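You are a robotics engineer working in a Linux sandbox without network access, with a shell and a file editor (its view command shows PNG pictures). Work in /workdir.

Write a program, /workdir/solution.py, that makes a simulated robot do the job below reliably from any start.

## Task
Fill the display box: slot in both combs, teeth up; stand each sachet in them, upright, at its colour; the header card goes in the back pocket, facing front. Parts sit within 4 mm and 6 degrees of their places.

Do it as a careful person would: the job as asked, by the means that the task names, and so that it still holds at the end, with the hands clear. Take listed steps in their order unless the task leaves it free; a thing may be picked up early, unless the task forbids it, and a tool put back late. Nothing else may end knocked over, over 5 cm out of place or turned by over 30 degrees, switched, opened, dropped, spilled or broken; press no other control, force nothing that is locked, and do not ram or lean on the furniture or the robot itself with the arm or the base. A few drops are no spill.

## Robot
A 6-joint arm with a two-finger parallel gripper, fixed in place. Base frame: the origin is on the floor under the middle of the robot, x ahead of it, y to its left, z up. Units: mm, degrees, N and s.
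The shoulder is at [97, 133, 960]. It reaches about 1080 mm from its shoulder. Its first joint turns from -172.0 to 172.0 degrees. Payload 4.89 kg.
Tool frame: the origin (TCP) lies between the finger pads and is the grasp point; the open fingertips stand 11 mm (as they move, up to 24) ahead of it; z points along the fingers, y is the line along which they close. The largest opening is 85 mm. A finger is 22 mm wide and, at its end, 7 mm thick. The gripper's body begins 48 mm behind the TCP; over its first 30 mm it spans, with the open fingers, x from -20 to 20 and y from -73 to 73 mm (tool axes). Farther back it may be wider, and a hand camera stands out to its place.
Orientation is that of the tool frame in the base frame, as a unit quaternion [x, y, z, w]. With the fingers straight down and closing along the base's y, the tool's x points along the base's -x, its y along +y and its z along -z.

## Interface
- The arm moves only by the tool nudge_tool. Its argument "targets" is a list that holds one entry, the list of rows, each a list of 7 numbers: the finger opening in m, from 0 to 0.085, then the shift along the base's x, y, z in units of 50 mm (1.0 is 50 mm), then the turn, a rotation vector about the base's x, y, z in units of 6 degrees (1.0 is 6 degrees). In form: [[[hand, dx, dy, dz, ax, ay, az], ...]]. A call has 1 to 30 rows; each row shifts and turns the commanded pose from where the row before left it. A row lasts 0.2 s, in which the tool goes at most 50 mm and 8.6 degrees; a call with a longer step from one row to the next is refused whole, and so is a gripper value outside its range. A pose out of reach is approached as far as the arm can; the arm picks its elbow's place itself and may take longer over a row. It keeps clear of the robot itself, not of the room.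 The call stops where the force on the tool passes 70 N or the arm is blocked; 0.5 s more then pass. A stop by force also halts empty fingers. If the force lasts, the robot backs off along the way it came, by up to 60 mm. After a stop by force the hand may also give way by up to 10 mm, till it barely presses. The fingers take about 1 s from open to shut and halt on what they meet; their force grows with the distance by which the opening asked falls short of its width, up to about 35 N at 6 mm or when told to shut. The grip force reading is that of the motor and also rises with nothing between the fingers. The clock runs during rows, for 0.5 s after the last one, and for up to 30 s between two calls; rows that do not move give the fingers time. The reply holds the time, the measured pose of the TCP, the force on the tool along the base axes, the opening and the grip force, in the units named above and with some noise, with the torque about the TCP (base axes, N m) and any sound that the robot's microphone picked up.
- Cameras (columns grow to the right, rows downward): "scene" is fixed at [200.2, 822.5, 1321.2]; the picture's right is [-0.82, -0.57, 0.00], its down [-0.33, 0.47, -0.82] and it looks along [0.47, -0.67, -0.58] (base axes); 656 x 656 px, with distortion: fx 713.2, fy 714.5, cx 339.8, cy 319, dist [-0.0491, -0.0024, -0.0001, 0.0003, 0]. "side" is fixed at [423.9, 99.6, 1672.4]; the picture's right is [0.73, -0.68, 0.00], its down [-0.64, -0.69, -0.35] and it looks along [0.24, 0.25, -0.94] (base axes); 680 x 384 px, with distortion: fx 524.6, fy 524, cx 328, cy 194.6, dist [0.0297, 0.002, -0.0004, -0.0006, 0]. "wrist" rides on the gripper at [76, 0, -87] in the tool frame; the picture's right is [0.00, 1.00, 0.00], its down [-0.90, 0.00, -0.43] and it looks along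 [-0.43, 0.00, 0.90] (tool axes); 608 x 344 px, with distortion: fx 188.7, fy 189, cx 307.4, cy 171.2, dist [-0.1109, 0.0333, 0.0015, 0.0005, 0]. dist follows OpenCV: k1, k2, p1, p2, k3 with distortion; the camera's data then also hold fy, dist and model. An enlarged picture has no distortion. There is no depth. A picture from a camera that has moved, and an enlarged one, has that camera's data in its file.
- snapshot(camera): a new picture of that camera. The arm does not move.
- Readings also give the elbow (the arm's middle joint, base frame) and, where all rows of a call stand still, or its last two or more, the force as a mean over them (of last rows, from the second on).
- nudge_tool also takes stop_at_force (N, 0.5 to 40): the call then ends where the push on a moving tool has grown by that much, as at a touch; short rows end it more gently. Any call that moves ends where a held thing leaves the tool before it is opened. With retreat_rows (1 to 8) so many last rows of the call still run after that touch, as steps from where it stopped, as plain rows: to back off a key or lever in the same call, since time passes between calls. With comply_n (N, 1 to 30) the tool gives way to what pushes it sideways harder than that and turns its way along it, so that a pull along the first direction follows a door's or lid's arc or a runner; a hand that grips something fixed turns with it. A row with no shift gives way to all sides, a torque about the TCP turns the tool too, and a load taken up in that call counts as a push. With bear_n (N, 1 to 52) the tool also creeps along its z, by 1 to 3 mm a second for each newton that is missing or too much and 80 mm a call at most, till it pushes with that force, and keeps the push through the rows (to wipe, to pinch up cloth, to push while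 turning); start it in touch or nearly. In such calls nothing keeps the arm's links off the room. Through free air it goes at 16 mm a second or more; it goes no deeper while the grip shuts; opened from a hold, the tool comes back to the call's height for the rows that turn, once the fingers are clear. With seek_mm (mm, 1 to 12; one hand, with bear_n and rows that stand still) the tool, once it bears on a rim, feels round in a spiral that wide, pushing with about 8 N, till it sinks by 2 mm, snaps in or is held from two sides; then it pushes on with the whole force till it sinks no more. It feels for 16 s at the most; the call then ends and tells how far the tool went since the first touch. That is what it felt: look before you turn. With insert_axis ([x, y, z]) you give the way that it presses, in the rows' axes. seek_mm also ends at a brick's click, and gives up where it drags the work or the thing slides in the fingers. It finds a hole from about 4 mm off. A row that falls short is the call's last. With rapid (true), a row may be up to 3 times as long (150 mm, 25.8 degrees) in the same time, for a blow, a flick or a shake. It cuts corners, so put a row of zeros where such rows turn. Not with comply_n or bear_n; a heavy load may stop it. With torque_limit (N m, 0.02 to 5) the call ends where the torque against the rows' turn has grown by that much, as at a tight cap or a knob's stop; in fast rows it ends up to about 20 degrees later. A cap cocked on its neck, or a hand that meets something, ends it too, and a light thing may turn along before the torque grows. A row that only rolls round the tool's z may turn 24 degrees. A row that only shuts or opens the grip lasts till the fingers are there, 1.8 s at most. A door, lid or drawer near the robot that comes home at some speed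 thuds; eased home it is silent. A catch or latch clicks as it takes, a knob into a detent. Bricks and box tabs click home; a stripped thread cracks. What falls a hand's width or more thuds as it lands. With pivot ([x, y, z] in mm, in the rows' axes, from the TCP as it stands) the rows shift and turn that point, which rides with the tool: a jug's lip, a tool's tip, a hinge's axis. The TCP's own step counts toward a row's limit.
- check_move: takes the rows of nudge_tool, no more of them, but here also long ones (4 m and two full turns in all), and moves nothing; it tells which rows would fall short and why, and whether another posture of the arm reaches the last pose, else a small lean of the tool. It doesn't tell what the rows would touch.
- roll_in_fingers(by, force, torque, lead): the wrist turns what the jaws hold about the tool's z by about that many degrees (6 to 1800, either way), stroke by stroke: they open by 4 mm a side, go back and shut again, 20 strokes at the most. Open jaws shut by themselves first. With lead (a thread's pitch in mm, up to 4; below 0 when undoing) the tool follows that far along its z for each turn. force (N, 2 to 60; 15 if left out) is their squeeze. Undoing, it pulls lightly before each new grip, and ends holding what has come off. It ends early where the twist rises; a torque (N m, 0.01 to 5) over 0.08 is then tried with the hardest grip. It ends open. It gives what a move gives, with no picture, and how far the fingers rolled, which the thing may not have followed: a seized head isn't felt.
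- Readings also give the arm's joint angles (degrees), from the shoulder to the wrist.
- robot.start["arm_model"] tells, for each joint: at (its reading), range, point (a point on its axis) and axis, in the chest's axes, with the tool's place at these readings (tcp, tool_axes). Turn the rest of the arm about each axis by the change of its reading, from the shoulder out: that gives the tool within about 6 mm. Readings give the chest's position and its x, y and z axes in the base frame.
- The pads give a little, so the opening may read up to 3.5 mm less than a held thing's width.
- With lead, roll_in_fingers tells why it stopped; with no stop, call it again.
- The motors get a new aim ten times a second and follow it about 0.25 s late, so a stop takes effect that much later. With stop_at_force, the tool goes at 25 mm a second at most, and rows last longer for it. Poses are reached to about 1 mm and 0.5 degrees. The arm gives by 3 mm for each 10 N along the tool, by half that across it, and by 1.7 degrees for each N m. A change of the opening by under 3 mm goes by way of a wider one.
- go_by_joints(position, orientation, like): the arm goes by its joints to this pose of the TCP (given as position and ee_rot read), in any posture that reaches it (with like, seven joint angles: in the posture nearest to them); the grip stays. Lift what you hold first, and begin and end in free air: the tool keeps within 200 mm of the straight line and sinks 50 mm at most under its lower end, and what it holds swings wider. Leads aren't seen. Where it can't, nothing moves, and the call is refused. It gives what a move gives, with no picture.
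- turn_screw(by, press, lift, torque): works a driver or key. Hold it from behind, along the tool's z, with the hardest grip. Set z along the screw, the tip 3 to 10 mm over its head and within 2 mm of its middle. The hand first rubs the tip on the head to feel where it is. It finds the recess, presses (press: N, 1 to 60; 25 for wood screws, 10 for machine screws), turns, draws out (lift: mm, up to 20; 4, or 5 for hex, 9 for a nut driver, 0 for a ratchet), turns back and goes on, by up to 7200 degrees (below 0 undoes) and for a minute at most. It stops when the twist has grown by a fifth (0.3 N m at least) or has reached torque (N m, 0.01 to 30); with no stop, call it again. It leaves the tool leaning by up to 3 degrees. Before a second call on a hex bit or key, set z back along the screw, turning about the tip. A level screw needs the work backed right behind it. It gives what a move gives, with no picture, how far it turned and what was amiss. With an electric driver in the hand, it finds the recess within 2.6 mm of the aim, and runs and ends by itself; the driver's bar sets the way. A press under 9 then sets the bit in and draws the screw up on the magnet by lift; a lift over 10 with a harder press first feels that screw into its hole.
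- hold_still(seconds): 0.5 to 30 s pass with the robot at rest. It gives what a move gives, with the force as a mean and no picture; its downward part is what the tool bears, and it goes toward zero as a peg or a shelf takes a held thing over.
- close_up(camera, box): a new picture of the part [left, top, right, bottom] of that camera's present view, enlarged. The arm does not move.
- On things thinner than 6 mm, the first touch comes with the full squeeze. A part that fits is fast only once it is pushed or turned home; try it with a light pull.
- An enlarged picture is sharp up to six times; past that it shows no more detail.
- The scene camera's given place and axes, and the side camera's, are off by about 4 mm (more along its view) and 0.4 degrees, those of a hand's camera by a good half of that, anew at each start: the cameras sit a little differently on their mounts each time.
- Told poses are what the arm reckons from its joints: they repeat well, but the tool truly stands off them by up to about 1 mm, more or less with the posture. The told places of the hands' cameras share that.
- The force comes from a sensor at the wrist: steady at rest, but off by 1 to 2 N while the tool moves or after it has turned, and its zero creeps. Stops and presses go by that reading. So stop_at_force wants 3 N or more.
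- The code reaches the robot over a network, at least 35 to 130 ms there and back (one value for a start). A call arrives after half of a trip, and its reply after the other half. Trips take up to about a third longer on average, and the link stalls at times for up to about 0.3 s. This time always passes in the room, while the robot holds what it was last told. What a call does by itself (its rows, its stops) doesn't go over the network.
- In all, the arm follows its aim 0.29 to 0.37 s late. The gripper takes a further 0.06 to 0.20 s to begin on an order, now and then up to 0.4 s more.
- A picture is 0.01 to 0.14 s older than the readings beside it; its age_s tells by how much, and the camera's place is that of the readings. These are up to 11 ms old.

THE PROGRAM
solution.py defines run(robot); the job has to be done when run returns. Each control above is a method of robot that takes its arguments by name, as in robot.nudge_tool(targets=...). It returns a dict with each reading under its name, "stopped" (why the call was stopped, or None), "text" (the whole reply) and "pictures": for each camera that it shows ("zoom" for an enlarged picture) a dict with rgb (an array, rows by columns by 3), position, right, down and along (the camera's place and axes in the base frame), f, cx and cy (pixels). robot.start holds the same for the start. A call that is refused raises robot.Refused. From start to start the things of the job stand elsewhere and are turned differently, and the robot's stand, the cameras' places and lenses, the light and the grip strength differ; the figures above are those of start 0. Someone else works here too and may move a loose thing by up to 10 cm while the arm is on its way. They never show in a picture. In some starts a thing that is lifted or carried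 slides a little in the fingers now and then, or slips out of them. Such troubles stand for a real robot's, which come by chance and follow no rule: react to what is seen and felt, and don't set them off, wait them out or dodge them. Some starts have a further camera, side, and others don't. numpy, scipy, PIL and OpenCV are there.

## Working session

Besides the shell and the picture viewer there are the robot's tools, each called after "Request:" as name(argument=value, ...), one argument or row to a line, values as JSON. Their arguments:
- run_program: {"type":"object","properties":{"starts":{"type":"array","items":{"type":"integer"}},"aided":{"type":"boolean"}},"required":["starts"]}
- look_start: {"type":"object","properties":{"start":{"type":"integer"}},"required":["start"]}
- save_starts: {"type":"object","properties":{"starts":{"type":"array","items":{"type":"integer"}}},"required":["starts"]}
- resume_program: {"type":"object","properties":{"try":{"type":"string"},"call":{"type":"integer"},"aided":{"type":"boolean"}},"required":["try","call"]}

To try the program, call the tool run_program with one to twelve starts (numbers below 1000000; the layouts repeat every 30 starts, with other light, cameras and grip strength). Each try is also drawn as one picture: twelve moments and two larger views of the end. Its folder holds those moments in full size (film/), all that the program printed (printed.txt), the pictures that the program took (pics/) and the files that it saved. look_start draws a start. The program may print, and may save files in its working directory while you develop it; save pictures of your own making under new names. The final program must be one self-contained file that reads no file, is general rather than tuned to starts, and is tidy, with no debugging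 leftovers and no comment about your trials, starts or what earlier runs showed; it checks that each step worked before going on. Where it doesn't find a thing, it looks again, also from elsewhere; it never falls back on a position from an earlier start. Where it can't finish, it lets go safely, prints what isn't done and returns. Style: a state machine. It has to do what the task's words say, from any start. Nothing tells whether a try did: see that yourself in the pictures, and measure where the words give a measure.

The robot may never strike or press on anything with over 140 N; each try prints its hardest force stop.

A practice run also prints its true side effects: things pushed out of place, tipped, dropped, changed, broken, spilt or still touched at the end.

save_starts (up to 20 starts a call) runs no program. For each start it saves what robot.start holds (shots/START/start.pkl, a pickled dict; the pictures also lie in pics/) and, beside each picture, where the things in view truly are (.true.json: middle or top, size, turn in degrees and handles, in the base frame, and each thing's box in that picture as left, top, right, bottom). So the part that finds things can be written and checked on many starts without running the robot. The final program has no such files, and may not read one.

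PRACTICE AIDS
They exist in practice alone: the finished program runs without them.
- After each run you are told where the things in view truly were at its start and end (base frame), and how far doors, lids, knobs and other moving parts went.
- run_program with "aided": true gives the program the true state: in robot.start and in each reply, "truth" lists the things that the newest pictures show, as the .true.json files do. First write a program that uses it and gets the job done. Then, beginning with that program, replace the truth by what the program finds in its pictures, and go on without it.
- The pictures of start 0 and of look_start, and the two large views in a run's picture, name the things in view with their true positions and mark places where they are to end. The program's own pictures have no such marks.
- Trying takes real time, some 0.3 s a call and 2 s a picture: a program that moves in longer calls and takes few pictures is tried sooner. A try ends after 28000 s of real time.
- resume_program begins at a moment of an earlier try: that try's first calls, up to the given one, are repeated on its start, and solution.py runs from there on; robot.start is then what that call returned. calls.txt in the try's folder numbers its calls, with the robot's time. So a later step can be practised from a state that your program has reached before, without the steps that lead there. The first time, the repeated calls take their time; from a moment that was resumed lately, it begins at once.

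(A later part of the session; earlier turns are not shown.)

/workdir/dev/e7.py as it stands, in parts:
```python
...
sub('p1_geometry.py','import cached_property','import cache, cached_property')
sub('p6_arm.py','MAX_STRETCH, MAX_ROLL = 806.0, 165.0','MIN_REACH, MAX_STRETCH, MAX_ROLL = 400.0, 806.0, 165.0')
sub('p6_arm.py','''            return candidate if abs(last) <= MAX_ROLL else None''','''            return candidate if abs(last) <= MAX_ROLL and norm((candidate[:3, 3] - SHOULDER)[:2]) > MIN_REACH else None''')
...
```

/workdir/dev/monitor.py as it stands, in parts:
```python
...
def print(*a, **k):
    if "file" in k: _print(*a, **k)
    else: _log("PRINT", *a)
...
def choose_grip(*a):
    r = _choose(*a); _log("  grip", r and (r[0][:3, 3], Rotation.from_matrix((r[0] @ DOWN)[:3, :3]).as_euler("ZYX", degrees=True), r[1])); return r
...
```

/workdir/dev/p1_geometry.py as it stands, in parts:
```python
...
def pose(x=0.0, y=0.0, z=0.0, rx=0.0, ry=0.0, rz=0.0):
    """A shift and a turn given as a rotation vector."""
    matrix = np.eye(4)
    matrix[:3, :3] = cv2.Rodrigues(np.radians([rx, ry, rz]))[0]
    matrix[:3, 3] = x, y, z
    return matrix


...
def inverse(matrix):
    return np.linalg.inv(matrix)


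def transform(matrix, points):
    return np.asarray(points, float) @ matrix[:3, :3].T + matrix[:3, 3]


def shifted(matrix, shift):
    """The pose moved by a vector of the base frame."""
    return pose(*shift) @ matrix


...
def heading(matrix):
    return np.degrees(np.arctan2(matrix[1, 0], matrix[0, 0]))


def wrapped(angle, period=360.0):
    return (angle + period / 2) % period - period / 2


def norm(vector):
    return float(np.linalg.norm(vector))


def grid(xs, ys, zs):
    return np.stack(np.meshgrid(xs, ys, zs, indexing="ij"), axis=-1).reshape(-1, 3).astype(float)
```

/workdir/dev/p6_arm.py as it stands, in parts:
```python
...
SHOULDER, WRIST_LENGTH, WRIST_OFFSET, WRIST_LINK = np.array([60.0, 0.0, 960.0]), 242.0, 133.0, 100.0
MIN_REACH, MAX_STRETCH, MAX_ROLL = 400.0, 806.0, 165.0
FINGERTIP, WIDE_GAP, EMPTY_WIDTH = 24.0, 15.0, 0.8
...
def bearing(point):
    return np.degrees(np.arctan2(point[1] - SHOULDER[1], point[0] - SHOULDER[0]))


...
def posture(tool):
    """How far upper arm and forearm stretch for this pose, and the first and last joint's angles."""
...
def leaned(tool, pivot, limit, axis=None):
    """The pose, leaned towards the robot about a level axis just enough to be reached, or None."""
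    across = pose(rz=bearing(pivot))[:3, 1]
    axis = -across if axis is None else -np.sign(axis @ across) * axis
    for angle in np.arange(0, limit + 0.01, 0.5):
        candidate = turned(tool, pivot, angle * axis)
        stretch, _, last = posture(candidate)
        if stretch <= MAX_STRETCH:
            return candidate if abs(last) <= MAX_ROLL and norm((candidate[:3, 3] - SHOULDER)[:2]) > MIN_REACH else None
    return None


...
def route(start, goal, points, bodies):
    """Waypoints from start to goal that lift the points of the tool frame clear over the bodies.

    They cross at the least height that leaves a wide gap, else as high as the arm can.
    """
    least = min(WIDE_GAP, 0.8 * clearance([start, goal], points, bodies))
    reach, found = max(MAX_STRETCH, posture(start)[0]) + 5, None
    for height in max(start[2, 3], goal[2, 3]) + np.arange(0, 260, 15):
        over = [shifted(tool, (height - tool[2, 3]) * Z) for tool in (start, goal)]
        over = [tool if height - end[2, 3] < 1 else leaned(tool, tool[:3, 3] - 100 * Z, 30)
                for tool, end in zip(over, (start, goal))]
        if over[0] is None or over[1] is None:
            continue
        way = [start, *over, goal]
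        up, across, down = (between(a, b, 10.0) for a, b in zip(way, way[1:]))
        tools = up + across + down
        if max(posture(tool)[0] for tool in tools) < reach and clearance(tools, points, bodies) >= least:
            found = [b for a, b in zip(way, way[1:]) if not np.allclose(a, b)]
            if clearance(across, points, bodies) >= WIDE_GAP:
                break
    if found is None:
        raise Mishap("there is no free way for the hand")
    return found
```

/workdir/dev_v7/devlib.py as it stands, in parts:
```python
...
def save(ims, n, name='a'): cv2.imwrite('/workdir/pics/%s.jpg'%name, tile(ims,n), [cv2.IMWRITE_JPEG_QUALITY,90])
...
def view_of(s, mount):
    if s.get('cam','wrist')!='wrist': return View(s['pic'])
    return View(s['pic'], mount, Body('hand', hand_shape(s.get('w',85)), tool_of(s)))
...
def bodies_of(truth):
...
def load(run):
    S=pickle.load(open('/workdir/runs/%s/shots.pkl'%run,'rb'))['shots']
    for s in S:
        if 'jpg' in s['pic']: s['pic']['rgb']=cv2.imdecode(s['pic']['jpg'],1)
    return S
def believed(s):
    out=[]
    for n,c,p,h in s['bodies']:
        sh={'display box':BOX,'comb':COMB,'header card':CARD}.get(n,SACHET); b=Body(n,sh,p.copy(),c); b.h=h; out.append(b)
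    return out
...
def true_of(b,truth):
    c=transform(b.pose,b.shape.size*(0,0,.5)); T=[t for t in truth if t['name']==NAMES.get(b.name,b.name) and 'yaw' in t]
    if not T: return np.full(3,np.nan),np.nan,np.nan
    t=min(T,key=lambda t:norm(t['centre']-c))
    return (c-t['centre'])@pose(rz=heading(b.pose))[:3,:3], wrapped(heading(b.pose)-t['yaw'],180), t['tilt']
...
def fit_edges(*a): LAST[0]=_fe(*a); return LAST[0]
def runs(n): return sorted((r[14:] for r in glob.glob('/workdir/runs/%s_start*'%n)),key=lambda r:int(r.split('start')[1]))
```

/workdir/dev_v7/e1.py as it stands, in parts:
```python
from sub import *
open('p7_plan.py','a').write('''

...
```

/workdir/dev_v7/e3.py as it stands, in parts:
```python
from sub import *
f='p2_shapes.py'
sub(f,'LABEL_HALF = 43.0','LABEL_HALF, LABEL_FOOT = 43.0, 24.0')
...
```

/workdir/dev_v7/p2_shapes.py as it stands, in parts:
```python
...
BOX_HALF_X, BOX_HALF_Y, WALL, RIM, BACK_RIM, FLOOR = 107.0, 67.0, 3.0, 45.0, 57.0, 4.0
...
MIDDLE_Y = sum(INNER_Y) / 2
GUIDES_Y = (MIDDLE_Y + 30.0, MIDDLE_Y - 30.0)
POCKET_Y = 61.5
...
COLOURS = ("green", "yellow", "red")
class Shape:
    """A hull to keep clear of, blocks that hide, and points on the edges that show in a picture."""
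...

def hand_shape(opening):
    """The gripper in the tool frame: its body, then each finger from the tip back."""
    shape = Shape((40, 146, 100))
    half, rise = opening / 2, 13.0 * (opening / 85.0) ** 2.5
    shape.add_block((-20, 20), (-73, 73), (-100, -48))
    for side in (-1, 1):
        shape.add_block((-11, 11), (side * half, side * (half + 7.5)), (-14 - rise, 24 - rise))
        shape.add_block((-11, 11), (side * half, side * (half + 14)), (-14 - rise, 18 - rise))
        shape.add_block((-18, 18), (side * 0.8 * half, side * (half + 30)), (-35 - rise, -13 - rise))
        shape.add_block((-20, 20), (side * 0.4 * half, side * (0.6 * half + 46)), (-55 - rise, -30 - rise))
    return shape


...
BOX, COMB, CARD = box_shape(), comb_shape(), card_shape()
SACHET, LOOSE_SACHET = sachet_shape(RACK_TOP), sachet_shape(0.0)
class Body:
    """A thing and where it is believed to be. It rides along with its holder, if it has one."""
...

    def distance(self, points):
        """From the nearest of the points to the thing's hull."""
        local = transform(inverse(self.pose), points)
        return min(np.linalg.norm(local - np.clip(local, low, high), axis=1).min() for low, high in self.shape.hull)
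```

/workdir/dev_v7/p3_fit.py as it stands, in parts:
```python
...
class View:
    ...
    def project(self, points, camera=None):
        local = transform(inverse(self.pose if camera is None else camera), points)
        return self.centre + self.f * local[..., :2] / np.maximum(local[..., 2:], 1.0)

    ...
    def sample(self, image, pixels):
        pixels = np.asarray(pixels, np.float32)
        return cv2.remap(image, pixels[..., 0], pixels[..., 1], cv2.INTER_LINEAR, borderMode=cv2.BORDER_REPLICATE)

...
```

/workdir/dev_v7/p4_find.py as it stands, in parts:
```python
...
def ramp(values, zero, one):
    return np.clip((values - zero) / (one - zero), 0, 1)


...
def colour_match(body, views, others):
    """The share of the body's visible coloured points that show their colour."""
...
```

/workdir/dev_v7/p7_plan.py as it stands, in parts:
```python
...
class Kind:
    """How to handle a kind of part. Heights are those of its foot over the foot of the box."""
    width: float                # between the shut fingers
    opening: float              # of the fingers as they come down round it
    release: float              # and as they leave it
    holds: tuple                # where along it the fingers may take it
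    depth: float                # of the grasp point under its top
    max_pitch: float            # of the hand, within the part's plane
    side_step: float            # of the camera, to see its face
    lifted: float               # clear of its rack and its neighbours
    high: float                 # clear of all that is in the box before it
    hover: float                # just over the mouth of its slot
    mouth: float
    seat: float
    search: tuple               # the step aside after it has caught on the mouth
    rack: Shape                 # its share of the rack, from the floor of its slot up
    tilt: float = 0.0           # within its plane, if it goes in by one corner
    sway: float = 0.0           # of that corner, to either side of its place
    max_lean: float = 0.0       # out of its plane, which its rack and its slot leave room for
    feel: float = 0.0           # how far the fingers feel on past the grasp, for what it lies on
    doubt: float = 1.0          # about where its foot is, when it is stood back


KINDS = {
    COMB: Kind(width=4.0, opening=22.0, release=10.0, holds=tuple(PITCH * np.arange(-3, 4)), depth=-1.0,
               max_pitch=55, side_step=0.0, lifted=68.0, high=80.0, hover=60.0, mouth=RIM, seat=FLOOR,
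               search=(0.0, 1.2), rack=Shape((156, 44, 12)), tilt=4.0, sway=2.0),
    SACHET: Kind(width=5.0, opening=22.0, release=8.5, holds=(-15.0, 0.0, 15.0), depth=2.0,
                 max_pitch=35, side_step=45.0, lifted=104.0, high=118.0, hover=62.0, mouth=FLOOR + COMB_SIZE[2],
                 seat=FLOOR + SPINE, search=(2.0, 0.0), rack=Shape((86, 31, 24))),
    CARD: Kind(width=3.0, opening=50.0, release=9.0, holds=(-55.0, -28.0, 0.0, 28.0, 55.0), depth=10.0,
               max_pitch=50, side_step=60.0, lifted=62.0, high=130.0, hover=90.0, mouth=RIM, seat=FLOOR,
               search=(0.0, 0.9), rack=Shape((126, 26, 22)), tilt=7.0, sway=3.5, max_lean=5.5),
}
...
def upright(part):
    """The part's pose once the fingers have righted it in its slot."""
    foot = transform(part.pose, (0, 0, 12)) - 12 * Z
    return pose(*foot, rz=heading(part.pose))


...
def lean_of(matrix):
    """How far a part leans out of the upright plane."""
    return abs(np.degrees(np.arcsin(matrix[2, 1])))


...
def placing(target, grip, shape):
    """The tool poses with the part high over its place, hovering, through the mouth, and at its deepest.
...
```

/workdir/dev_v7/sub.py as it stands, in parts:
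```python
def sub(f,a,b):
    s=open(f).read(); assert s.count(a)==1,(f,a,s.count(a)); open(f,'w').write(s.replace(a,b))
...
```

```bash
cd /workdir; for n in 012 013 014 015 017 018 019 024 028; do grep -H "not where it was" runs/${n}_*/log.txt | cut -c6-100 | sort | uniq -c; done; cat runs/028_start140/printed.txt | head; ls runs/028_start140; cat shots/18/pics/*scene*.true.json | python3 -c "
import json,sys
d=json.load(sys.stdin)
for t in d['things']: print(t['name'],t['centre'],t.get('yaw'),t.get('size'))"
```

```text
      1 012_start10/log.txt:PRINT approach: the red sachet is not where it was
      1 017_start75/log.txt:PRINT approach: the yellow sachet is not where it was
calls.txt
film
film.png
log.txt
pics
printed.txt
shots.pkl
solution.py
display box [799.0, 488.0, 748.0] -45.0 [214.0, 134.0, 57.0]
card comb [697.0, 371.0, 745.0] -34.0 [207.0, 4.0, 42.0]
card comb [718.0, 401.0, 745.0] -34.0 [207.0, 4.0, 42.0]
mint sachet [851.0, 299.0, 764.0] 52.0 [115.0, 5.0, 80.0]
mint sachet [541.0, 646.0, 764.0] 36.0 [115.0, 5.0, 80.0]
mint sachet [925.0, 242.0, 764.0] 52.0 [115.0, 5.0, 80.0]
chamomile sachet [578.0, 596.0, 764.0] 36.0 [115.0, 5.0, 80.0]
chamomile sachet [900.0, 261.0, 764.0] 52.0 [115.0, 5.0, 80.0]
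chamomile sachet [523.0, 672.0, 764.0] 36.0 [115.0, 5.0, 80.0]
hibiscus sachet [876.0, 280.0, 764.0] 52.0 [115.0, 5.0, 80.0]
hibiscus sachet [560.0, 621.0, 764.0] 36.0 [115.0, 5.0, 80.0]
hibiscus sachet [596.0, 571.0, 764.0] 36.0 [115.0, 5.0, 80.0]
header card [687.0, 681.0, 791.0] -50.0 [150.0, 3.0, 135.0]
sachet rack [560.0, 621.0, 734.0] -54.0 [150.0, 80.0, 28.0]grep: runs/019_*/log.txt: No such file or directory
```

```bash
cd /workdir/dev; cat > t47.py <<'E'
from devlib import *
import json
def things(s):
    th={}
    for f in glob.glob(f'/workdir/shots/{s}/pics/*.true.json'):
        for t in json.load(open(f))['things']: th[(t['name'],tuple(t['centre']))]=t
    return list(th.values())
if __name__=='__main__':
  for s in range(30):
    B=bodies_of(things(s)); box=[b for b in B if b.shape is BOX][0]; box.colour=COLOURS
    r=norm((box.pose[:3,3]-SHOULDER)[:2])
    if r<800: continue
    out=(box.pose[:3,3]-SHOULDER)*(1,1,0); out/=norm(out)
    card=[b for b in B if b.shape is CARD][0]; res=[]
    for d in (0,5,10,15,20,30,40,60):
        T=shifted(box.pose,d*out)@pose(0,POCKET_Y,FLOOR)
        p=choose_grip(card,T,[])
        if p is None: res.append('%d:-'%d); continue
        w=placing(T,inverse(inverse(p[0])),CARD); res.append('%d:%.1f'%(d,lean_of(w[-1]@inverse(p[0]))))
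    print(s,round(r),'off-radial %.0f'%wrapped(heading(box.pose)+90-bearing(box.pose[:3,3])),' '.join(res))
E
python3 t47.py
```

```text
1 864 off-radial 16 0:0.0 5:0.0 10:0.0 15:0.0 20:0.5 30:2.5 40:4.5 60:-
2 828 off-radial 15 0:0.0 5:0.0 10:0.0 15:0.0 20:0.0 30:0.0 40:0.0 60:2.0
4 849 off-radial 20 0:0.0 5:0.0 10:0.0 15:0.0 20:0.0 30:0.0 40:0.0 60:1.5
5 911 off-radial 18 0:4.5 5:5.5 10:- 15:- 20:- 30:- 40:- 60:-
6 849 off-radial 16 0:0.0 5:0.0 10:0.0 15:0.0 20:0.0 30:0.0 40:2.0 60:5.5
11 887 off-radial 12 0:4.5 5:5.0 10:5.5 15:- 20:- 30:- 40:- 60:-
12 823 off-radial 18 0:0.0 5:0.0 10:0.0 15:0.0 20:0.0 30:0.0 40:0.0 60:0.0
13 942 off-radial 28 0:4.0 5:5.0 10:5.5 15:- 20:- 30:- 40:- 60:-
15 865 off-radial 26 0:0.0 5:0.0 10:0.0 15:0.0 20:0.0 30:0.0 40:0.0 60:2.0
16 855 off-radial -155 0:0.0 5:0.0 10:0.0 15:0.0 20:0.0 30:0.0 40:0.0 60:0.0
18 886 off-radial 12 0:5.5 5:- 10:- 15:- 20:- 30:- 40:- 60:-
19 817 off-radial 17 0:0.0 5:0.0 10:0.0 15:0.0 20:0.0 30:0.0 40:0.0 60:0.0
20 870 off-radial 21 0:0.0 5:0.0 10:0.0 15:0.0 20:0.0 30:0.0 40:1.0 60:5.5
21 862 off-radial 18 0:0.0 5:0.0 10:0.0 15:0.0 20:0.0 30:0.5 40:2.5 60:-
22 867 off-radial 18 0:0.0 5:0.0 10:0.0 15:0.0 20:0.0 30:2.5 40:4.5 60:-
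23 825 off-radial 19 0:0.0 5:0.0 10:0.0 15:0.0 20:0.0 30:0.0 40:0.0 60:0.0
24 838 off-radial 16 0:0.0 5:0.0 10:0.0 15:0.0 20:0.0 30:0.0 40:0.0 60:4.5
25 805 off-radial 13 0:0.0 5:0.0 10:0.0 15:0.0 20:0.0 30:0.0 40:0.0 60:0.5
28 824 off-radial 14 0:0.0 5:0.0 10:0.0 15:0.0 20:0.0 30:0.0 40:0.0 60:2.5
```

```bash
cd /workdir; python3 - <<'E'
import pickle
for s in (0,18,5):
    d=pickle.load(open(f'shots/{s}/start.pkl','rb')); m=d['arm_model']
    print(s,d['chest position'] if 'chest position' in d else [k for k in d])
    if s==0: print(m)
E
grep -h "at its end" runs/010_start13/log.txt | head -2 | cut -c1-330; grep -n "STATE insert header" -A22 runs/028_start*/log.txt | grep -c . ; ls runs | grep -E "start(18|48|78|108|138)$"
```

```text
0 [-0.1, -0.1, 960.1]
{'at': [-15.51, -0.4, 0.0, 101.08, 100.67, 89.99, -15.49], 'range': [[-170.0, 170.0], [-95.0, 112.0], [0.0, 0.0], [2.0, 164.0], [-66.0, 273.0], [-170.0, 170.0], [-175.0, 175.0]], 'point': [[60.0, 0.0, 0.0], [96.9, 133.0, 0.0], [96.9, 133.0, 0.0], [59.0, 7.5, 425.0], [430.2, -95.5, 352.3], [464.2, 26.9, 352.3], [560.5, 0.2, 252.3]], 'axis': [[0.0, 0.0, 1.0], [0.2674, 0.9636, 0.0], [0.0, 0.0, 0.0], [0.2674, 0.9636, 0.0], [-0.2674, -0.9636, 0.0], [-0.9636, 0.2674, 0.0003], [-0.0002, 0.0002, -1.0]], 'slides': [False, False, False, False, False, False, False], 'tcp': [560.5, 0.2, 110.3], 'tool_axes': [[-1.0, 0.0002, 0.0002], [0.0002, 1.0, 0.0002], [-0.0002, 0.0002, -1.0]]}
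18 [-0.0, -0.1, 960.0]
5 [0.1, 0.1, 960.0]
    #3 t9 n23 d[  -4.6   29.3 -122. ] -> [878.6, 376.5, 1038.8] F[0.1, 0.2, 2.6] T[0.02, 0.07, 0.09] w85.0 q7 -38 out of reach, approached as far as the arm can: row 5 (row 5: joint 3 at its end (1 is at the shoulder); short
    #6 t16 n23 d[  -6.    30.2 -122.8] -> [878.9, 375.2, 1039.2] F[-1.1, -0.4, 2.8] T[0.08, -0.09, 0.09] w85.0 q7 -38 out of reach, approached as far as the arm can: row 5 (row 5: joint 3 at its end (1 is at the shoulder); short
332
012_start18
013_start18
015_start78
019_start108
025_start108
030_start48
```

```bash
cd /workdir/dev; cat > t48.py <<'E'
from t47 import *
for s in range(30):
    T=things(s); b=[t for t in T if t['name']=='display box'][0]
    R=pose(rz=45)[:2,:2]
    def tb(t): 
        p=R@(np.array(t['centre'][:2])-(60,0)); return '%5.0f %4.0f %4.0f'%(p[0],p[1],wrapped(t.get('yaw',0)+45,180 if t['name']!='display box' else 360))
    print('%2d box'%s,tb(b),'|',' | '.join(t['name'][:3]+' '+tb(t) for t in sorted(T,key=lambda t:(t['name'],(R@t['centre'][:2])[0])) if t['name'].endswith('rack')))
print(sorted({t['name'] for s in range(30) for t in things(s)}))
E
python3 t48.py
```

```text
 0 box   214  723    1 | com   212  598   89
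 1 box   274  820   -2 | com   275  650  -89 | sac    77  674   -2
 2 box   193  805    2 | 
 3 box   124  755    6 | com   202  626  -89
 4 box   279  802    1 | 
 5 box   278  868    0 | 
 6 box   228  817    0 | com   257  696  -86 | sac    18  680    5
 7 box   218  723   -2 | 
 8 box   227  760   19 | 
 9 box   272  723   -1 | car    66  752  -76 | com   269  549   81 | sac    49  603    8
10 box   124  773   -1 | car   -94  798  -79 | com   140  624  -87 | sac   -91  632   19
11 box   158  873    2 | com   187  713  -84 | sac   383  730  -10
12 box   291  770   -3 | car    16  814   82 | com   275  641   82 | sac    47  687  -36
13 box   334  881    7 | 
14 box   185  761    2 | sac   -28  641   14
15 box   276  820    7 | 
16 box   185  835 -167 | com   184  696  -87 | sac   -83  728    3
17 box   177  718    0 | car   -69  770   84 | com   170  588   81 | sac   -34  651   20
18 box   177  868    0 | sac   -86  793   -9
19 box   175  798    5 | 
20 box   328  806   -1 | 
21 box   295  810   -2 | 
22 box   261  827    0 | com   264  681   73 | sac    61  687  -11
23 box   310  765   -3 | 
24 box   225  808    0 | com   216  689  -88 | sac   -13  750  -20
25 box   168  788    1 | 
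26 box   231  754    8 | com   305  622  -87 | sac    -2  689  -13
27 box   180  723    2 | sac   -73  658   -4
28 box   165  808    2 | 
29 box   172  722   -1 | car   -49  759   75 | com   250  586  -88 | sac   -71  631   18
['card comb', 'card rack', 'chamomile sachet', 'comb rack', 'display box', 'header card', 'hibiscus sachet', 'mint sachet', 'sachet rack']
```

```bash
cd /workdir/dev; cat > t49.py <<'E'
from t47 import *
R=pose(rz=45)[:2,:2]
def uv(c): return R@(np.array(c[:2])-(60,0))
def layout(s):
    T=things(s); b=[t for t in T if t['name']=='display box'][0]; o=uv(b['centre'])
    def grp(ts): return np.r_[np.mean([uv(t['centre']) for t in ts],axis=0), wrapped(ts[0]['yaw']+45,180)] if ts else np.full(3,np.nan)
    S=[t for t in T if t['name'].endswith(' sachet')]
    g=[grp([b]),grp([t for t in T if t['name']=='card comb']),grp([t for t in T if t['name']=='header card']),grp([t for t in S if uv(t['centre'])[0]<o[0]]),grp([t for t in S if uv(t['centre'])[0]>o[0]])]
    for k in (3,4): g[k][2]=wrapped(g[k][2]+90,180)
    return np.array(g),len(S)
if __name__=='__main__':
  L=np.array([layout(s)[0] for s in range(30)])
  for s in range(30): print('%2d'%s,' | '.join('%4.0f %4.0f %3.0f'%tuple(g) for g in L[s]),layout(s)[1])
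  D=L.copy(); D[:,1:,:2]-=L[:,:1,:2]
  print('rel mean',np.nanmean(D,0).round(),'sd',np.nanstd(D,0).round(),sep='\n')
E
python3 t49.py
```

```text
 0  214  723   1 |  212  598  -1 |  -22  784 -15 |   -9  664 -14 |  441  642   1 9
 1  274  820  -2 |  275  649   1 |   39  783 -18 |   77  674  -2 |  487  669   6 9
 2  193  805   2 |  236  666   0 |  -33  856   0 |  -26  753 -10 |  384  780  11 9
 3  124  755   6 |  202  626   1 | -106  820   2 | -104  690  -6 |  313  736   1 9
 4  279  802   1 |  262  668   2 |   38  800  23 |   61  679  11 |  480  760  11 9
 5  278  868   0 |  250  741   5 |   40  882  11 |   37  759 -25 |  479  759 -12 9
 6  228  817   0 |  257  696   4 |   25  813   9 |   19  681   5 |  445  743  -5 9
 7  218  723  -2 |  203  588  -5 |   12  725   0 |  -14  632   3 |  432  618  15 9
 8  227  760  19 |  221  598   7 |  -42  795   3 |    9  677  -1 |  433  715   6 9
 9  272  723  -1 |  269  550  -9 |   66  754  14 |   49  603   8 |  464  626  -2 9
10  124  773  -1 |  140  623   3 |  -95  800  11 |  -90  632  19 |  329  661  16 9
11  158  873   2 |  187  712   6 |  -74  907   6 |  -61  769  -3 |  382  731 -10 9
12  291  770  -3 |  275  641  -8 |   16  815  -8 |   47  687 -36 |  482  693  -7 9
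13  334  881   7 |  246  713 -13 |   30  906   2 |   37  787  13 |  480  717   5 9
14  185  761   2 |  176  614  -7 |  -87  776  33 |  -27  642  14 |  384  640 -14 9
15  276  820   7 |  297  663   6 |   45  868  -8 |   56  739  30 |  492  690   3 9
16  185  835  13 |  183  696   3 |  -28  829   5 |  -84  728   3 |  387  777 -10 9
17  177  718   0 |  170  587  -9 |  -69  771  -6 |  -34  651  20 |  381  681  16 9
18  177  868   0 |  185  731  11 |  -38  925  -5 |  -86  793  -9 |  394  777   7 9
19  175  798   5 |  109  650   1 |  -40  876   5 |  -76  762 -17 |  376  796 -26 9
20  328  806  -1 |  325  678   5 |   56  837   9 |  114  705  16 |  519  698   9 9
21  295  810  -2 |  238  675 -11 |   94  870  10 |   28  761 -15 |  489  705  12 9
22  261  827   0 |  263  681 -17 |   46  829   7 |   61  687 -11 |  475  791  19 9
23  310  765  -3 |  250  636   5 |   43  790  19 |   30  654  -5 |  498  720   3 9
24  225  808   0 |  216  689   2 |    0  871   7 |  -13  750 -20 |  429  685 -31 9
25  168  788   1 |  247  659   9 |  -37  875  -8 |  -69  704  -9 |  372  780 -15 9
26  231  754   8 |  306  623   3 |   14  812 -14 |   -2  689 -13 |  433  738 -15 9
27  180  723   2 |  123  568  -1 |  -86  768  -7 |  -73  659  -4 |  386  739  23 9
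28  165  808   2 |  167  682  -6 |  -71  873  -1 |  -75  754  -4 |  375  815  22 9
29  172  722  -1 |  250  586   2 |  -49  762 -15 |  -71  631  18 |  365  762  -8 9
rel mean
[[ 224.  790.    2.]
 [   1. -140.   -0.]
 [-235.   36.    2.]
 [-234.  -90.   -1.]
 [ 202.  -69.    1.]]
sd
[[58. 48.  5.]
 [42. 15.  7.]
 [26. 28. 12.]
 [23. 30. 15.]
 [15. 53. 14.]]
```

```bash
cd /workdir/dev; cat > t50.py <<'E'
from t49 import *
import devlib
from multiprocessing import Pool
L=np.array([layout(s)[0] for s in range(30)])
Ri=np.linalg.inv(R)
def P(g,z,extra=0): return pose(*(Ri@g[:2]+(60,0)),z,rz=g[2]-45+extra)
def one(k):
    r=np.random.default_rng(k); i,j,m=r.integers(0,30,3)
    G=L[i].copy(); G[:,:2]+=L[j,0,:2]-L[i,0,:2]+r.uniform(-10,10,2); G[:,2]=L[m,:,2]
    if G[0,1]<830: return None
    box=P(G[0],720); out=[]
    card=Body('card',CARD,P(G[2],724)); 
    ok=lambda part,T: choose_grip(part,T,[]) is not None
    if not ok(card,box@pose(0,POCKET_Y,FLOOR)):
        d=[d for d in (10,20,30,40,200) if ok(card,box@pose(0,POCKET_Y-d,FLOOR))]
        out.append(('card',d[:1],round(norm(G[2,:2]))))
    if not ok(Body('c',COMB,P(G[1],724)),box@pose(0,GUIDES_Y[0],FLOOR)): out.append('comb')
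    for q in (3,4):
        for x in (-62,62):
            if not ok(Body('s',SACHET,P(G[q],724)@pose(x,rz=90)),box@pose(86,MIDDLE_Y,16,rz=90)): out.append(('sachet',q,x,round(norm(G[q,:2]))))
    return G[0].round().tolist(),out
if __name__=='__main__':
    print('max radii',np.linalg.norm(L[:,:,:2],axis=2).max(0).round())
    N=400
    with Pool(2) as p: res=[r for r in p.map(one,range(N)) if r]
    bad=[r for r in res if r[1]]; print(len(res),len(bad),'of',N)
    for r in bad[:45]: print(r)
E
time python3 t50.py
```

```text
max radii [942. 782. 926. 797. 922.]
62 21 of 400
([342.0, 876.0, 2.0], [('card', [10], 943), ('sachet', 4, 62, 1018)])
([286.0, 866.0, -3.0], [('card', [10], 901)])
([155.0, 882.0, -1.0], [('card', [], 962)])
([342.0, 883.0, -2.0], [('card', [30], 853), 'comb'])
([159.0, 871.0, 2.0], [('card', [], 951)])
([166.0, 880.0, 0.0], [('card', [10], 876)])
([330.0, 879.0, 2.0], [('card', [10], 949)])
([339.0, 890.0, 8.0], [('card', [200], 948)])
([328.0, 884.0, 2.0], [('card', [10], 887), ('sachet', 4, 62, 995)])
([342.0, 884.0, 2.0], [('card', [10], 920)])
([163.0, 880.0, -1.0], [('card', [10], 932)])
([187.0, 862.0, 13.0], [('card', [], 949)])
([339.0, 875.0, 2.0], [('card', [10], 912), ('sachet', 4, 62, 993)])
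([337.0, 885.0, 1.0], [('card', [20], 956), ('sachet', 4, 62, 1013)])
([328.0, 881.0, 0.0], [('card', [20], 934)])
([180.0, 876.0, -3.0], [('card', [10], 879)])
([325.0, 877.0, -2.0], [('card', [200], 941), 'comb'])
([171.0, 877.0, -2.0], [('card', [20], 938)])
([163.0, 874.0, -2.0], [('card', [10], 878)])
([337.0, 888.0, -2.0], [('card', [30], 907), 'comb', ('sachet', 4, 62, 947)])
([164.0, 865.0, 7.0], [('card', [], 945)])
real	3m39.407s
user	6m27.029s
sys	0m0.107s
```

```bash
cd /workdir; for n in 011 012 013 014 015 016 017 018 024 028; do for d in runs/${n}_*; do x=$(grep -E "^PRINT.*(slid|left the tool|not between)" $d/log.txt | cut -c7-62 | head -3 | tr '\n' ';'); t=$(grep -E "^TRUE" $d/log.txt | cut -c6-9); if [ -n "$x" ] || [ "$t" = "BAD " ]; then echo "${d#runs/} $t $x"; fi; done; done
```

```text
011_start16  grasp: the header card is not between the fingers;recover: stopped in row 3: the held thing left the tool;;
012_start10 BAD  
012_start11 ok [ grasp: the red sachet is not between the fingers;
012_start13 BAD  
012_start16 BAD  
012_start8 ok [ grasp: stopped in row 3: the held thing left the tool; t;
013_start10 ok [ lift: the green sachet is not between the fingers;recover: stopped in row 3: the held thing left the tool;;
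014_start1 BAD  
014_start4 ok [ lift: stopped in row 3: the held thing left the tool; th;
014_start43 ok [ carry: stopped in row 3: the held thing left the tool; t;
015_start1 ok [ lift: the yellow sachet is not between the fingers;
015_start73 ok [ the comb slid in the fingers;
016_start4 BAD  
016_start46 BAD  lift: the green sachet is not between the fingers;lift: the green sachet is not between the fingers;
017_start66 ok [ lift: the red sachet is not between the fingers;
017_start68 BAD  lift: the green sachet is not between the fingers;
017_start75 ok [ lift: the comb is not between the fingers;lift: the red sachet is not between the fingers;
018_start66 BAD  carry: stopped in row 11: the held thing left the tool; ;
018_start75 ok [ lift: the yellow sachet is not between the fingers;
018_start84 ok [ insert: the comb is not between the fingers;
028_start140 ok [ the green sachet slid in the fingers;
028_start143 ok [ the red sachet slid in the fingers;
028_start145 BAD  the yellow sachet slid in the fingers;put_back: stopped in row 3: the held thing left the tool;
028_start151 ok [ lift: the red sachet is not between the fingers;
```

```bash
cd /workdir; for d in 016_start46 017_start68 018_start66 028_start145 016_start4 014_start1; do echo == $d; grep -E "^(PRINT|TRUE)" runs/$d/log.txt | cut -c1-170 | uniq | head -12; done; sed -n '/the yellow sachet slid/,+22p' runs/028_start145/log.txt | cut -c1-210
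```

```text
== 016_start46
PRINT lift: the green sachet is not between the fingers
TRUE BAD [229.6 172. ] ['red sachet in slot 7 [  59.6 -178.3  -12. ] 0/-10', 'red sachet in slot 8 [  59.6 -156.9  -12. ] 0/-10', 'red sachet in slot 9 [  59.6 -135.5  -1
== 017_start68
PRINT lift: the green sachet is not between the fingers
PRINT approach: no grip on the green sachet reaches its place
PRINT Not done: green sachet in slot 3
TRUE BAD [21.7  1. ] ['green sachet in slot 3 [ 0.4 21.7  0. ] 0/0']
== 018_start66
PRINT carry: stopped in row 11: the held thing left the tool; the commanded pose is now the measured one
PRINT approach: no grip on the green sachet reaches its place
PRINT Not done: green sachet in slot 3
TRUE BAD [23.1  3. ] ['green sachet in slot 3 [-1.2 23.1  0. ] 0/0']
== 028_start145
PRINT the yellow sachet slid in the fingers
PRINT put_back: stopped in row 3: the held thing left the tool; the commanded pose is now the measured one
PRINT found 0.97 [484.9 580.6 751.5] yaw 35 tilt 89 lean 88 z [747. 756.] err [ 1.1 -0.3  0.5] yaw 0.1 tilt 90/88.4 cpu 11
PRINT the fingers have no way to the fallen yellow sachet
PRINT Not done: yellow sachet in slot 6
TRUE BAD [22.2  0. ] ['yellow sachet in slot 6 [ 0.5 22.2  0. ] 0/0']
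== 016_start4
TRUE BAD [244.7  22.1] ['red sachet in slot 7 [ -44.6 -147.3  -12. ] 0/11', 'red sachet in slot 8 [ -44.6 -125.9  -12. ] 0/11', 'red sachet in slot 9 [ -44.6 -104.5  -12.
== 014_start1
PRINT check: the front comb does not sit right
PRINT Not done: front comb, green sachet in slot 1, green sachet in slot 2, green sachet in slot 3, yellow sachet in slot 4, yellow sachet in slot 5, yellow sachet in slo
TRUE BAD [235.1   8. ] ['front comb [-0.2  0.  14. ] 3/0', 'green sachet in slot 1 [-148.1  136.9  -12. ] 0/0', 'green sachet in slot 2 [-148.1  158.3  -12. ] 0/0', 'gree
PRINT the yellow sachet slid in the fingers
STATE put_back yellow sachet | yellow sachet in slot 4 cpu 23
    #133 t230 n30 d[ -0.   -0.  -58.7] -> [472.9, 595.6, 900.8] F[0.5, 0.0, 0.5] T[0.02, 0.06, -0.01] w0.0 q7 10 stopped in row 3: the held thing left the tool; the commanded pose is now the measured one
PRINT put_back: stopped in row 3: the held thing left the tool; the commanded pose is now the measured one
STATE recover yellow sachet | yellow sachet in slot 4 cpu 23
    #134 t231 n3 d[0. 0. 0.] -> [472.8, 595.6, 900.9] F[0.4, 0.0, 0.4] T[0.0, 0.05, -0.01] w6.0 q7 10 
    #135 t232 n2 d[-0.1  0.  18.6] -> [473.0, 595.4, 919.6] F[-0.6, 0.4, 0.1] T[-0.05, -0.09, -0.01] w6.0 q7 10 
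      miss [-0.  -0.3 -0.2] [0.0, -0.0, -0.0]
STATE seek yellow sachet | yellow sachet in slot 4 cpu 23
    #136 t233 n1 d[ 0.1 -0.2  0.1] -> [472.9, 595.3, 919.6] F[-0.1, 0.2, 0.0] T[-0.03, -0.02, -0.01] w6.0 q7 10 
      miss [ 0.1 -0.   0. ] [0.0, -0.0, -0.0]
    #137 t236 n11 d[ 280.4 -133.9   79.8] -> [753.8, 461.3, 999.1] F[0.0, 0.0, -0.2] T[0.01, 0.0, 0.0] w85.2 q7 -21 
      miss [-0.1 -0.4  0.3] [-0.04, 0.11, -0.04]
    #138 shot 39 f 209
  fit display box v1 agree 0.97 colour 0.86 moved [ 0.5 -0.6  0.1  0.  -0.   0.1] err [ 0.1 -1.  -0. ] yaw -0.2 tilt 0/0.0
    #139 t238 n4 d[-71.3  26.5 -39.9] -> [682.5, 488.2, 960.0] F[-0.1, 0.0, 0.4] T[0.03, -0.03, 0.01] w85.2 q7 -18 
      miss [-0.4 -0.1 -0.5] [-0.11, -0.04, 0.05]
    #140 shot 40 f 451
    #141 t240 n6 d[100.4 -97.6  -0.1] -> [782.6, 390.2, 959.3] F[-0.2, 0.4, 0.1] T[-0.05, -0.03, -0.03] w85.2 q7 -27 
      miss [ 0.2 -0.1  0.2] [-0.11, -0.04, 0.05]
    #142 shot 41 f 452
    #143 t244 n15 d[-416.9  295.4  -20. ] -> [364.5, 685.7, 939.7] F[0.2, -0.2, 0.4] T[0.02, 0.0, 0.01] w85.2 q7 10 
      miss [ 0.9  0.9 -0.2] [-0.11, -0.04, 0.05]
```

```bash
cd /workdir; n=$(grep -n "can't take that pose" runs/030_start37/log.txt | head -1 | cut -d: -f1); sed -n "$((n-14)),$((n+12))p" runs/030_start37/log.txt | cut -c1-330; grep -c "fell short" runs/030_start37/log.txt; grep -h "can't take that pose\|would meet the robot\|at its end" runs/02[6-9]*/log.txt runs/030*/log.txt | sed 's/.*q7//' | cut -c1-170 | cut -d' ' -f3- | sort | uniq -c | sort -rn | head
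```

```text
  fit red sachet v1 agree 0.49 colour 0.63 moved [ 3.1 -4.8  0.1 -2.8  0.  -0.2] err [ -4.   -9.9 -10.8] yaw -0.2 tilt 9/0.2
  fit red sachet v1 agree 0.52 colour 0.84 moved [ 5.8 13.5  0.4  4.6 -0.  -0.2] err [ -7.3  -4.8 -10.4] yaw -0.1 tilt 9/7.2
  fit red sachet v1 agree 0.50 colour 0.71 moved [ 0.2  7.2  0.6  5.8 -0.  -0.2] err [-12.9  -3.9 -10.2] yaw -0.1 tilt 9/8.4
  fit red sachet v1 agree 0.49 colour 0.71 moved [ 0.2 -0.8  0.6  5.7 -0.  -0.2] err [-12.9  -3.9 -10.2] yaw -0.1 tilt 9/8.3
  fit red sachet v1 agree 0.67 colour 0.85 moved [ 5.   3.5  0.1 -2.5  0.  -0.2] err [  4.   -9.8 -10.8] yaw -0.2 tilt 9/0.1
  fit red sachet v1 agree 0.81 colour 0.96 moved [ 2.1  6.6  0.5  5.4 -0.  -0.2] err [  1.   -4.2 -10.3] yaw -0.2 tilt 9/8.0
STATE grasp red sachet | red sachet in slot 9 cpu 385
    #1225 t2299 n4 d[ 34.9 -20.4 -19.4] -> [478.1, 474.3, 845.3] F[-0.1, -0.2, -0.5] T[0.04, -0.01, 0.0] w21.6 q7 -12 
      miss [ 0.  -0.3 -0.3] [-0.2, 0.16, -0.06]
    #1226 t2302 n5 d[ -0.1   0.1 -42.1] -> [478.1, 475.1, 804.0] F[-0.4, 0.3, 2.5] T[0.08, 0.03, -0.01] w22.0 q7 -12 
      miss [-0.6  0.2 -1. ] [-0.26, 0.01, -0.06]
    #1227 t2308 n3 d[0. 0. 0.] -> [478.0, 475.7, 808.1] F[-2.6, 1.3, 10.8] T[0.48, 0.61, 0.0] w16.0 q7 -12 
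PRINT grasp: the red sachet is not between the fingers
STATE recover red sachet | red sachet in slot 9 cpu 385
    #1228 t2310 n3 d[0. 0. 0.] -> [477.9, 476.1, 810.1] F[0.0, -0.7, 0.2] T[0.11, 0.01, -0.02] w22.4 q7 -12 out of reach, approached as far as the arm can: row 1 (row 1: the arm can't take that pose from this posture; 
    #1229 t2313 n8 d[  0.    0.  109.9] -> [477.7, 474.3, 912.8] F[-0.2, 0.4, -0.9] T[-0.06, -0.02, -0.04] w22.4 q7 -13 
PRINT recover: the arm fell short of its aim
STATE recover red sachet | red sachet in slot 9 cpu 385
    #1230 t2314 n1 d[0.  0.  7.2] -> [478.1, 474.1, 920.1] F[0.0, 0.1, -0.9] T[0.01, 0.0, -0.03] w22.4 q7 -13 
      miss [-0.1 -0.4 -0.1] [-0.0, -0.0, 0.0]
    #1231 t2316 n11 d[267.4 -95.8  80. ] -> [745.5, 378.0, 1000.4] F[-0.5, 0.1, -0.4] T[0.0, -0.06, 0.0] w22.4 q7 -24 
      miss [ 0.1 -0.5 -0.4] [-0.13, -0.3, 0.03]
    #1232 shot 493 f 211
  fit display box v1 agree 0.91 colour 0.92 moved [-0.3 -0.4 -0.  -0.   0.  -0. ] err [ 0.7 -0.9  0.5] yaw 0.2 tilt 0/0.0
    #1233 t2318 n5 d[-70.4  30.6 -40.1] -> [674.7, 408.6, 959.8] F[0.1, 0.0, 0.0] T[-0.01, 0.03, 0.0] w22.4 q7 -20 
      miss [ 0.4 -0.1  0.2] [-0.17, -0.19, 0.03]
    #1234 shot 494 f 451
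3
     38 out of reach, approached as far as the arm can: row 1 (row 1: the arm would meet the robot's body; short by 30
      1 out of reach, approached as far as the arm can: row 2 (row 2: the arm would meet the robot's body; short by 32
      1 out of reach, approached as far as the arm can: row 1 (row 1: the arm can't take that pose from this posture; 
```

View /workdir/start0/pics/000_scene.png

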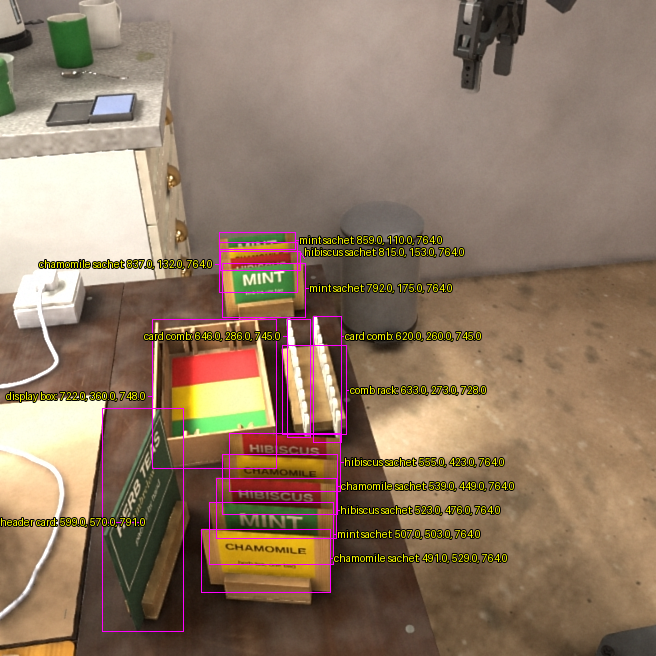

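```bash
cd /workdir/dev; cat sub.py; cat x_quick.py | head -30; python3 - <<'E'
from sub import *
sub('p6_arm.py','MIN_REACH, MAX_STRETCH, MAX_ROLL = 400.0, 806.0, 165.0','MIN_REACH, MAX_STRETCH, SPARE_STRETCH, MAX_ROLL = 400.0, 806.0, 6.0, 165.0')
sub('p6_arm.py','''    """The pose, leaned towards the robot about a level axis just enough to be reached, or None."""''','''    """The pose, leaned towards the robot about a level axis just enough to be reached, or None.

    The arm's spare stretch is used only at the limit of the lean.
    """''')
sub('p6_arm.py','''        if stretch <= MAX_STRETCH:
''','''        if stretch <= MAX_STRETCH + SPARE_STRETCH * (angle == limit):
''')
sub('p6_arm.py','''    reach, found = max(MAX_STRETCH, posture(start)[0]) + 5, None''','''    reach, found = max(MAX_STRETCH + 5, posture(start)[0] + 2, posture(goal)[0] + 2), None''')
sub('p7_plan.py','max_lean=5.5','max_lean=7.0')
sub('p2_shapes.py','''    def distance(self, points):
        """From the nearest of the points to the thing's hull."""
        local = transform(inverse(self.pose), points)
        return min(np.linalg.norm(local - np.clip(local, low, high), axis=1).min() for low, high in self.shape.hull)
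''','''    def distances(self, points):
        """From each of the points to the thing's hull."""
        local = transform(inverse(self.pose), points)
        return np.min([np.linalg.norm(local - np.clip(local, low, high), axis=1) for low, high in self.shape.hull], axis=0)

    def distance(self, points):
        return self.distances(points).min()
''')
sub('p2_shapes.py','''def hand_shape(opening):''','''def rack_shape(size):
    """A part's share of its rack, from the floor of its slot up."""
    shape = Shape(size)
    shape.blocks = shape.hull
    return shape


def hand_shape(opening):''')
for a in ('(156, 44, 12)','(86, 31, 24)','(126, 26, 22)'): sub('p7_plan.py','rack=Shape(%s)'%a,'rack=rack_shape(%s)'%a)
sub('p7_plan.py','''    rack: Shape                 # its share of the rack, from the floor of its slot up''','''    rack: Shape''')
E
cat t44.py; sed -n 1,60p t41.py
```

```text
def sub(f,a,b):
    s=open(f).read(); assert s.count(a)==1,(f,a,s.count(a)); open(f,'w').write(s.replace(a,b))
def between(f,a,b,new):
    s=open(f).read(); assert s.count(a)==1,(f,a,s.count(a)); i=s.index(a); j=s.index(b,i); open(f,'w').write(s[:i]+new+s[j:])

MAX_ATTEMPTS = 2
_places_in = places_in
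def places_in(box): return _places_in(box)[:-1]
from devlib import *
ims=[]
for a in sys.argv[1:]:
    run,i=a.split(':'); s=load(run)[int(i)]; v=view_of(s,s['mount']); B=believed(s)
    ims.append(draw(v,[Body('s',LOOSE_SACHET,s['seek'][2],'red')] if 'seek' in s else B,B,sc=1.0,text=a,gamma=0.8))
save(ims,2)
from devlib import *
C=pickle.load(open('/workdir/cases027.pkl','rb')); F=pickle.load(open('/workdir/found027.pkl','rb'))
def one(k):
    c=C[k]; S=load(c['run']); first=[b for b in believed([s for s in S if s['tag'].startswith('approach')][0]) if b.shape is not BOX]
    racks=[Body('rack',KINDS[b.shape].rack,upright(b)) for b in first]; now=believed(c['shots'][-1])
    slots=[r.pose for r in racks if r.shape is KINDS[SACHET].rack and not overlaps(Body('s',SACHET,r.pose),now)]
    b=Body('s',SACHET,F[k],c['colour']); t=time.time(); r=choose_rescue(b,slots,now+racks,720.)
    return '%2d lean %2.0f tilt %3.0f z %.0f-%.0f slots %d '%(k,lean_of(b.pose),np.degrees(np.arccos(b.pose[2,2])),b.corners()[:,2].min(),b.corners()[:,2].max(),len(slots))+('-' if r is None else 'open %.0f %s tool tilt %.0f/%.0f'%(r[0].opening,r[1][:3,3].round(),tilt_of(b.pose@r[1]),tilt_of(r[2]@r[3]@r[1])))+' %.0fs'%(time.time()-t)
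from multiprocessing import Pool
with Pool(2) as P: print('\n'.join(P.map(one,[k for k in range(len(C)) if k not in (2,12,13,28,30,32)])))
```

```bash
cd /workdir/dev; cat > t51.py <<'E'
from devlib import *
def one(run):
    S=load(run); out=[]
    first=[b for b in believed([s for s in S if s['tag'].startswith('approach')][0]) if b.shape is not BOX]
    racks=[Body('rack',KINDS[b.shape].rack,upright(b)) for b in first]
    for i,s in enumerate(S):
        if 'seek' not in s: continue
        colour,centre,P=s['seek']; views=[view_of(x,x['mount']) for x in S[i-3:i+1]]; now=believed(s); r=[]
        for B in (now,now+racks):
            b=Body('s',LOOSE_SACHET,P.copy(),colour)
            a=fit_edges(b,views,B,[(3,2,3,3,3,2)],(8,)*6)*ramp(colour_match(b,views,B),0,0.7)*min(1,1.1+.3*b.pose[2,2]); r.append(a)
        e=true_of(Body(colour+' sachet',SACHET,b.pose,colour),s['truth'])[0]
        if abs(r[0]-r[1])>0.06 or norm(e)>4: out.append('%s %d: %.2f -> %.2f err %.0f lean %.0f tilt %.0f'%(run,i,*r,norm(e),lean_of(P),np.degrees(np.arccos(P[2,2]))))
    return out
from multiprocessing import Pool
with Pool(2) as p:
    for o in p.map(one,runs('030')): print('\n'.join(o[:9]))
E
time python3 t51.py
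```

```text
030_start31 69: 0.86 -> 0.92 err 2 lean 89 tilt 90
030_start31 107: 0.86 -> 0.92 err 1 lean 89 tilt 89
030_start34 89: 0.80 -> 0.90 err 2 lean 1 tilt 90
030_start37 96: 0.37 -> 0.37 err 50 lean 23 tilt 134
030_start37 100: 0.39 -> 0.39 err 29 lean 16 tilt 88
030_start40 84: 0.51 -> 0.51 err 13 lean 49 tilt 49
030_start40 88: 0.82 -> 0.93 err 2 lean 54 tilt 54
030_start40 112: 0.56 -> 0.56 err 11 lean 43 tilt 43
030_start40 144: 0.53 -> 0.61 err 1 lean 1 tilt 90
030_start40 148: 0.49 -> 0.56 err 1 lean 0 tilt 90
030_start44 60: 0.00 -> 0.00 err 460 lean 5 tilt 175
030_start44 64: 0.00 -> 0.00 err 460 lean 5 tilt 175
030_start44 119: 0.75 -> 0.97 err 2 lean 0 tilt 0
030_start44 136: 0.42 -> 0.42 err 37 lean 18 tilt 82
030_start44 140: 0.48 -> 0.48 err 49 lean 39 tilt 139

030_start51 34: 0.08 -> 0.08 err 211 lean 4 tilt 103
030_start51 38: 0.01 -> 0.01 err 399 lean 48 tilt 131
030_start51 118: 0.63 -> 0.74 err 3 lean 0 tilt 90

real	0m13.259s
user	0m21.764s
sys	0m0.839s
```

```bash
cd /workdir/dev; cat > t52.py <<'E'
from t49 import *
ims=[]
for run in ['028_start%d'%k for k in range(140,152)]:
    S=load(run); V=[(s,view_of(s,s['mount'])) for s in S if s['tag'].startswith(('survey','find_box','calib'))]
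    box=believed(S[-1])[0]; F=box.pose if box.pose[1,1]>0 else box.pose@pose(rz=180)
    xs=np.arange(-560,560,2.5); ys=np.arange(330,-330,-2.5)
    P=transform(F,grid(xs,ys,0)).reshape(len(xs),len(ys),3).transpose(1,0,2)
    L=[]
    for s,v in V:
        px=v.project(P); ok=v.sample(v.uncovered,px)*(px[...,0]>0)*(px[...,0]<607)*(px[...,1]>0)*(px[...,1]<343)
        im=v.sample(v.rgb,px); im[ok<0.5]=np.nan; L.append(im)
    im=np.nan_to_num(np.nanmedian(L,axis=0)); ims.append((255*(im[...,::-1]/255)**0.7).astype(np.uint8).copy())
    for x in range(-500,501,100): cv2.circle(ims[-1],(int((x+560)/2.5),int(330/2.5)),2,(0,255,255),-1)
save(ims,3)
E
python3 t52.py 2>/dev/null
```

```text
(no output)
```

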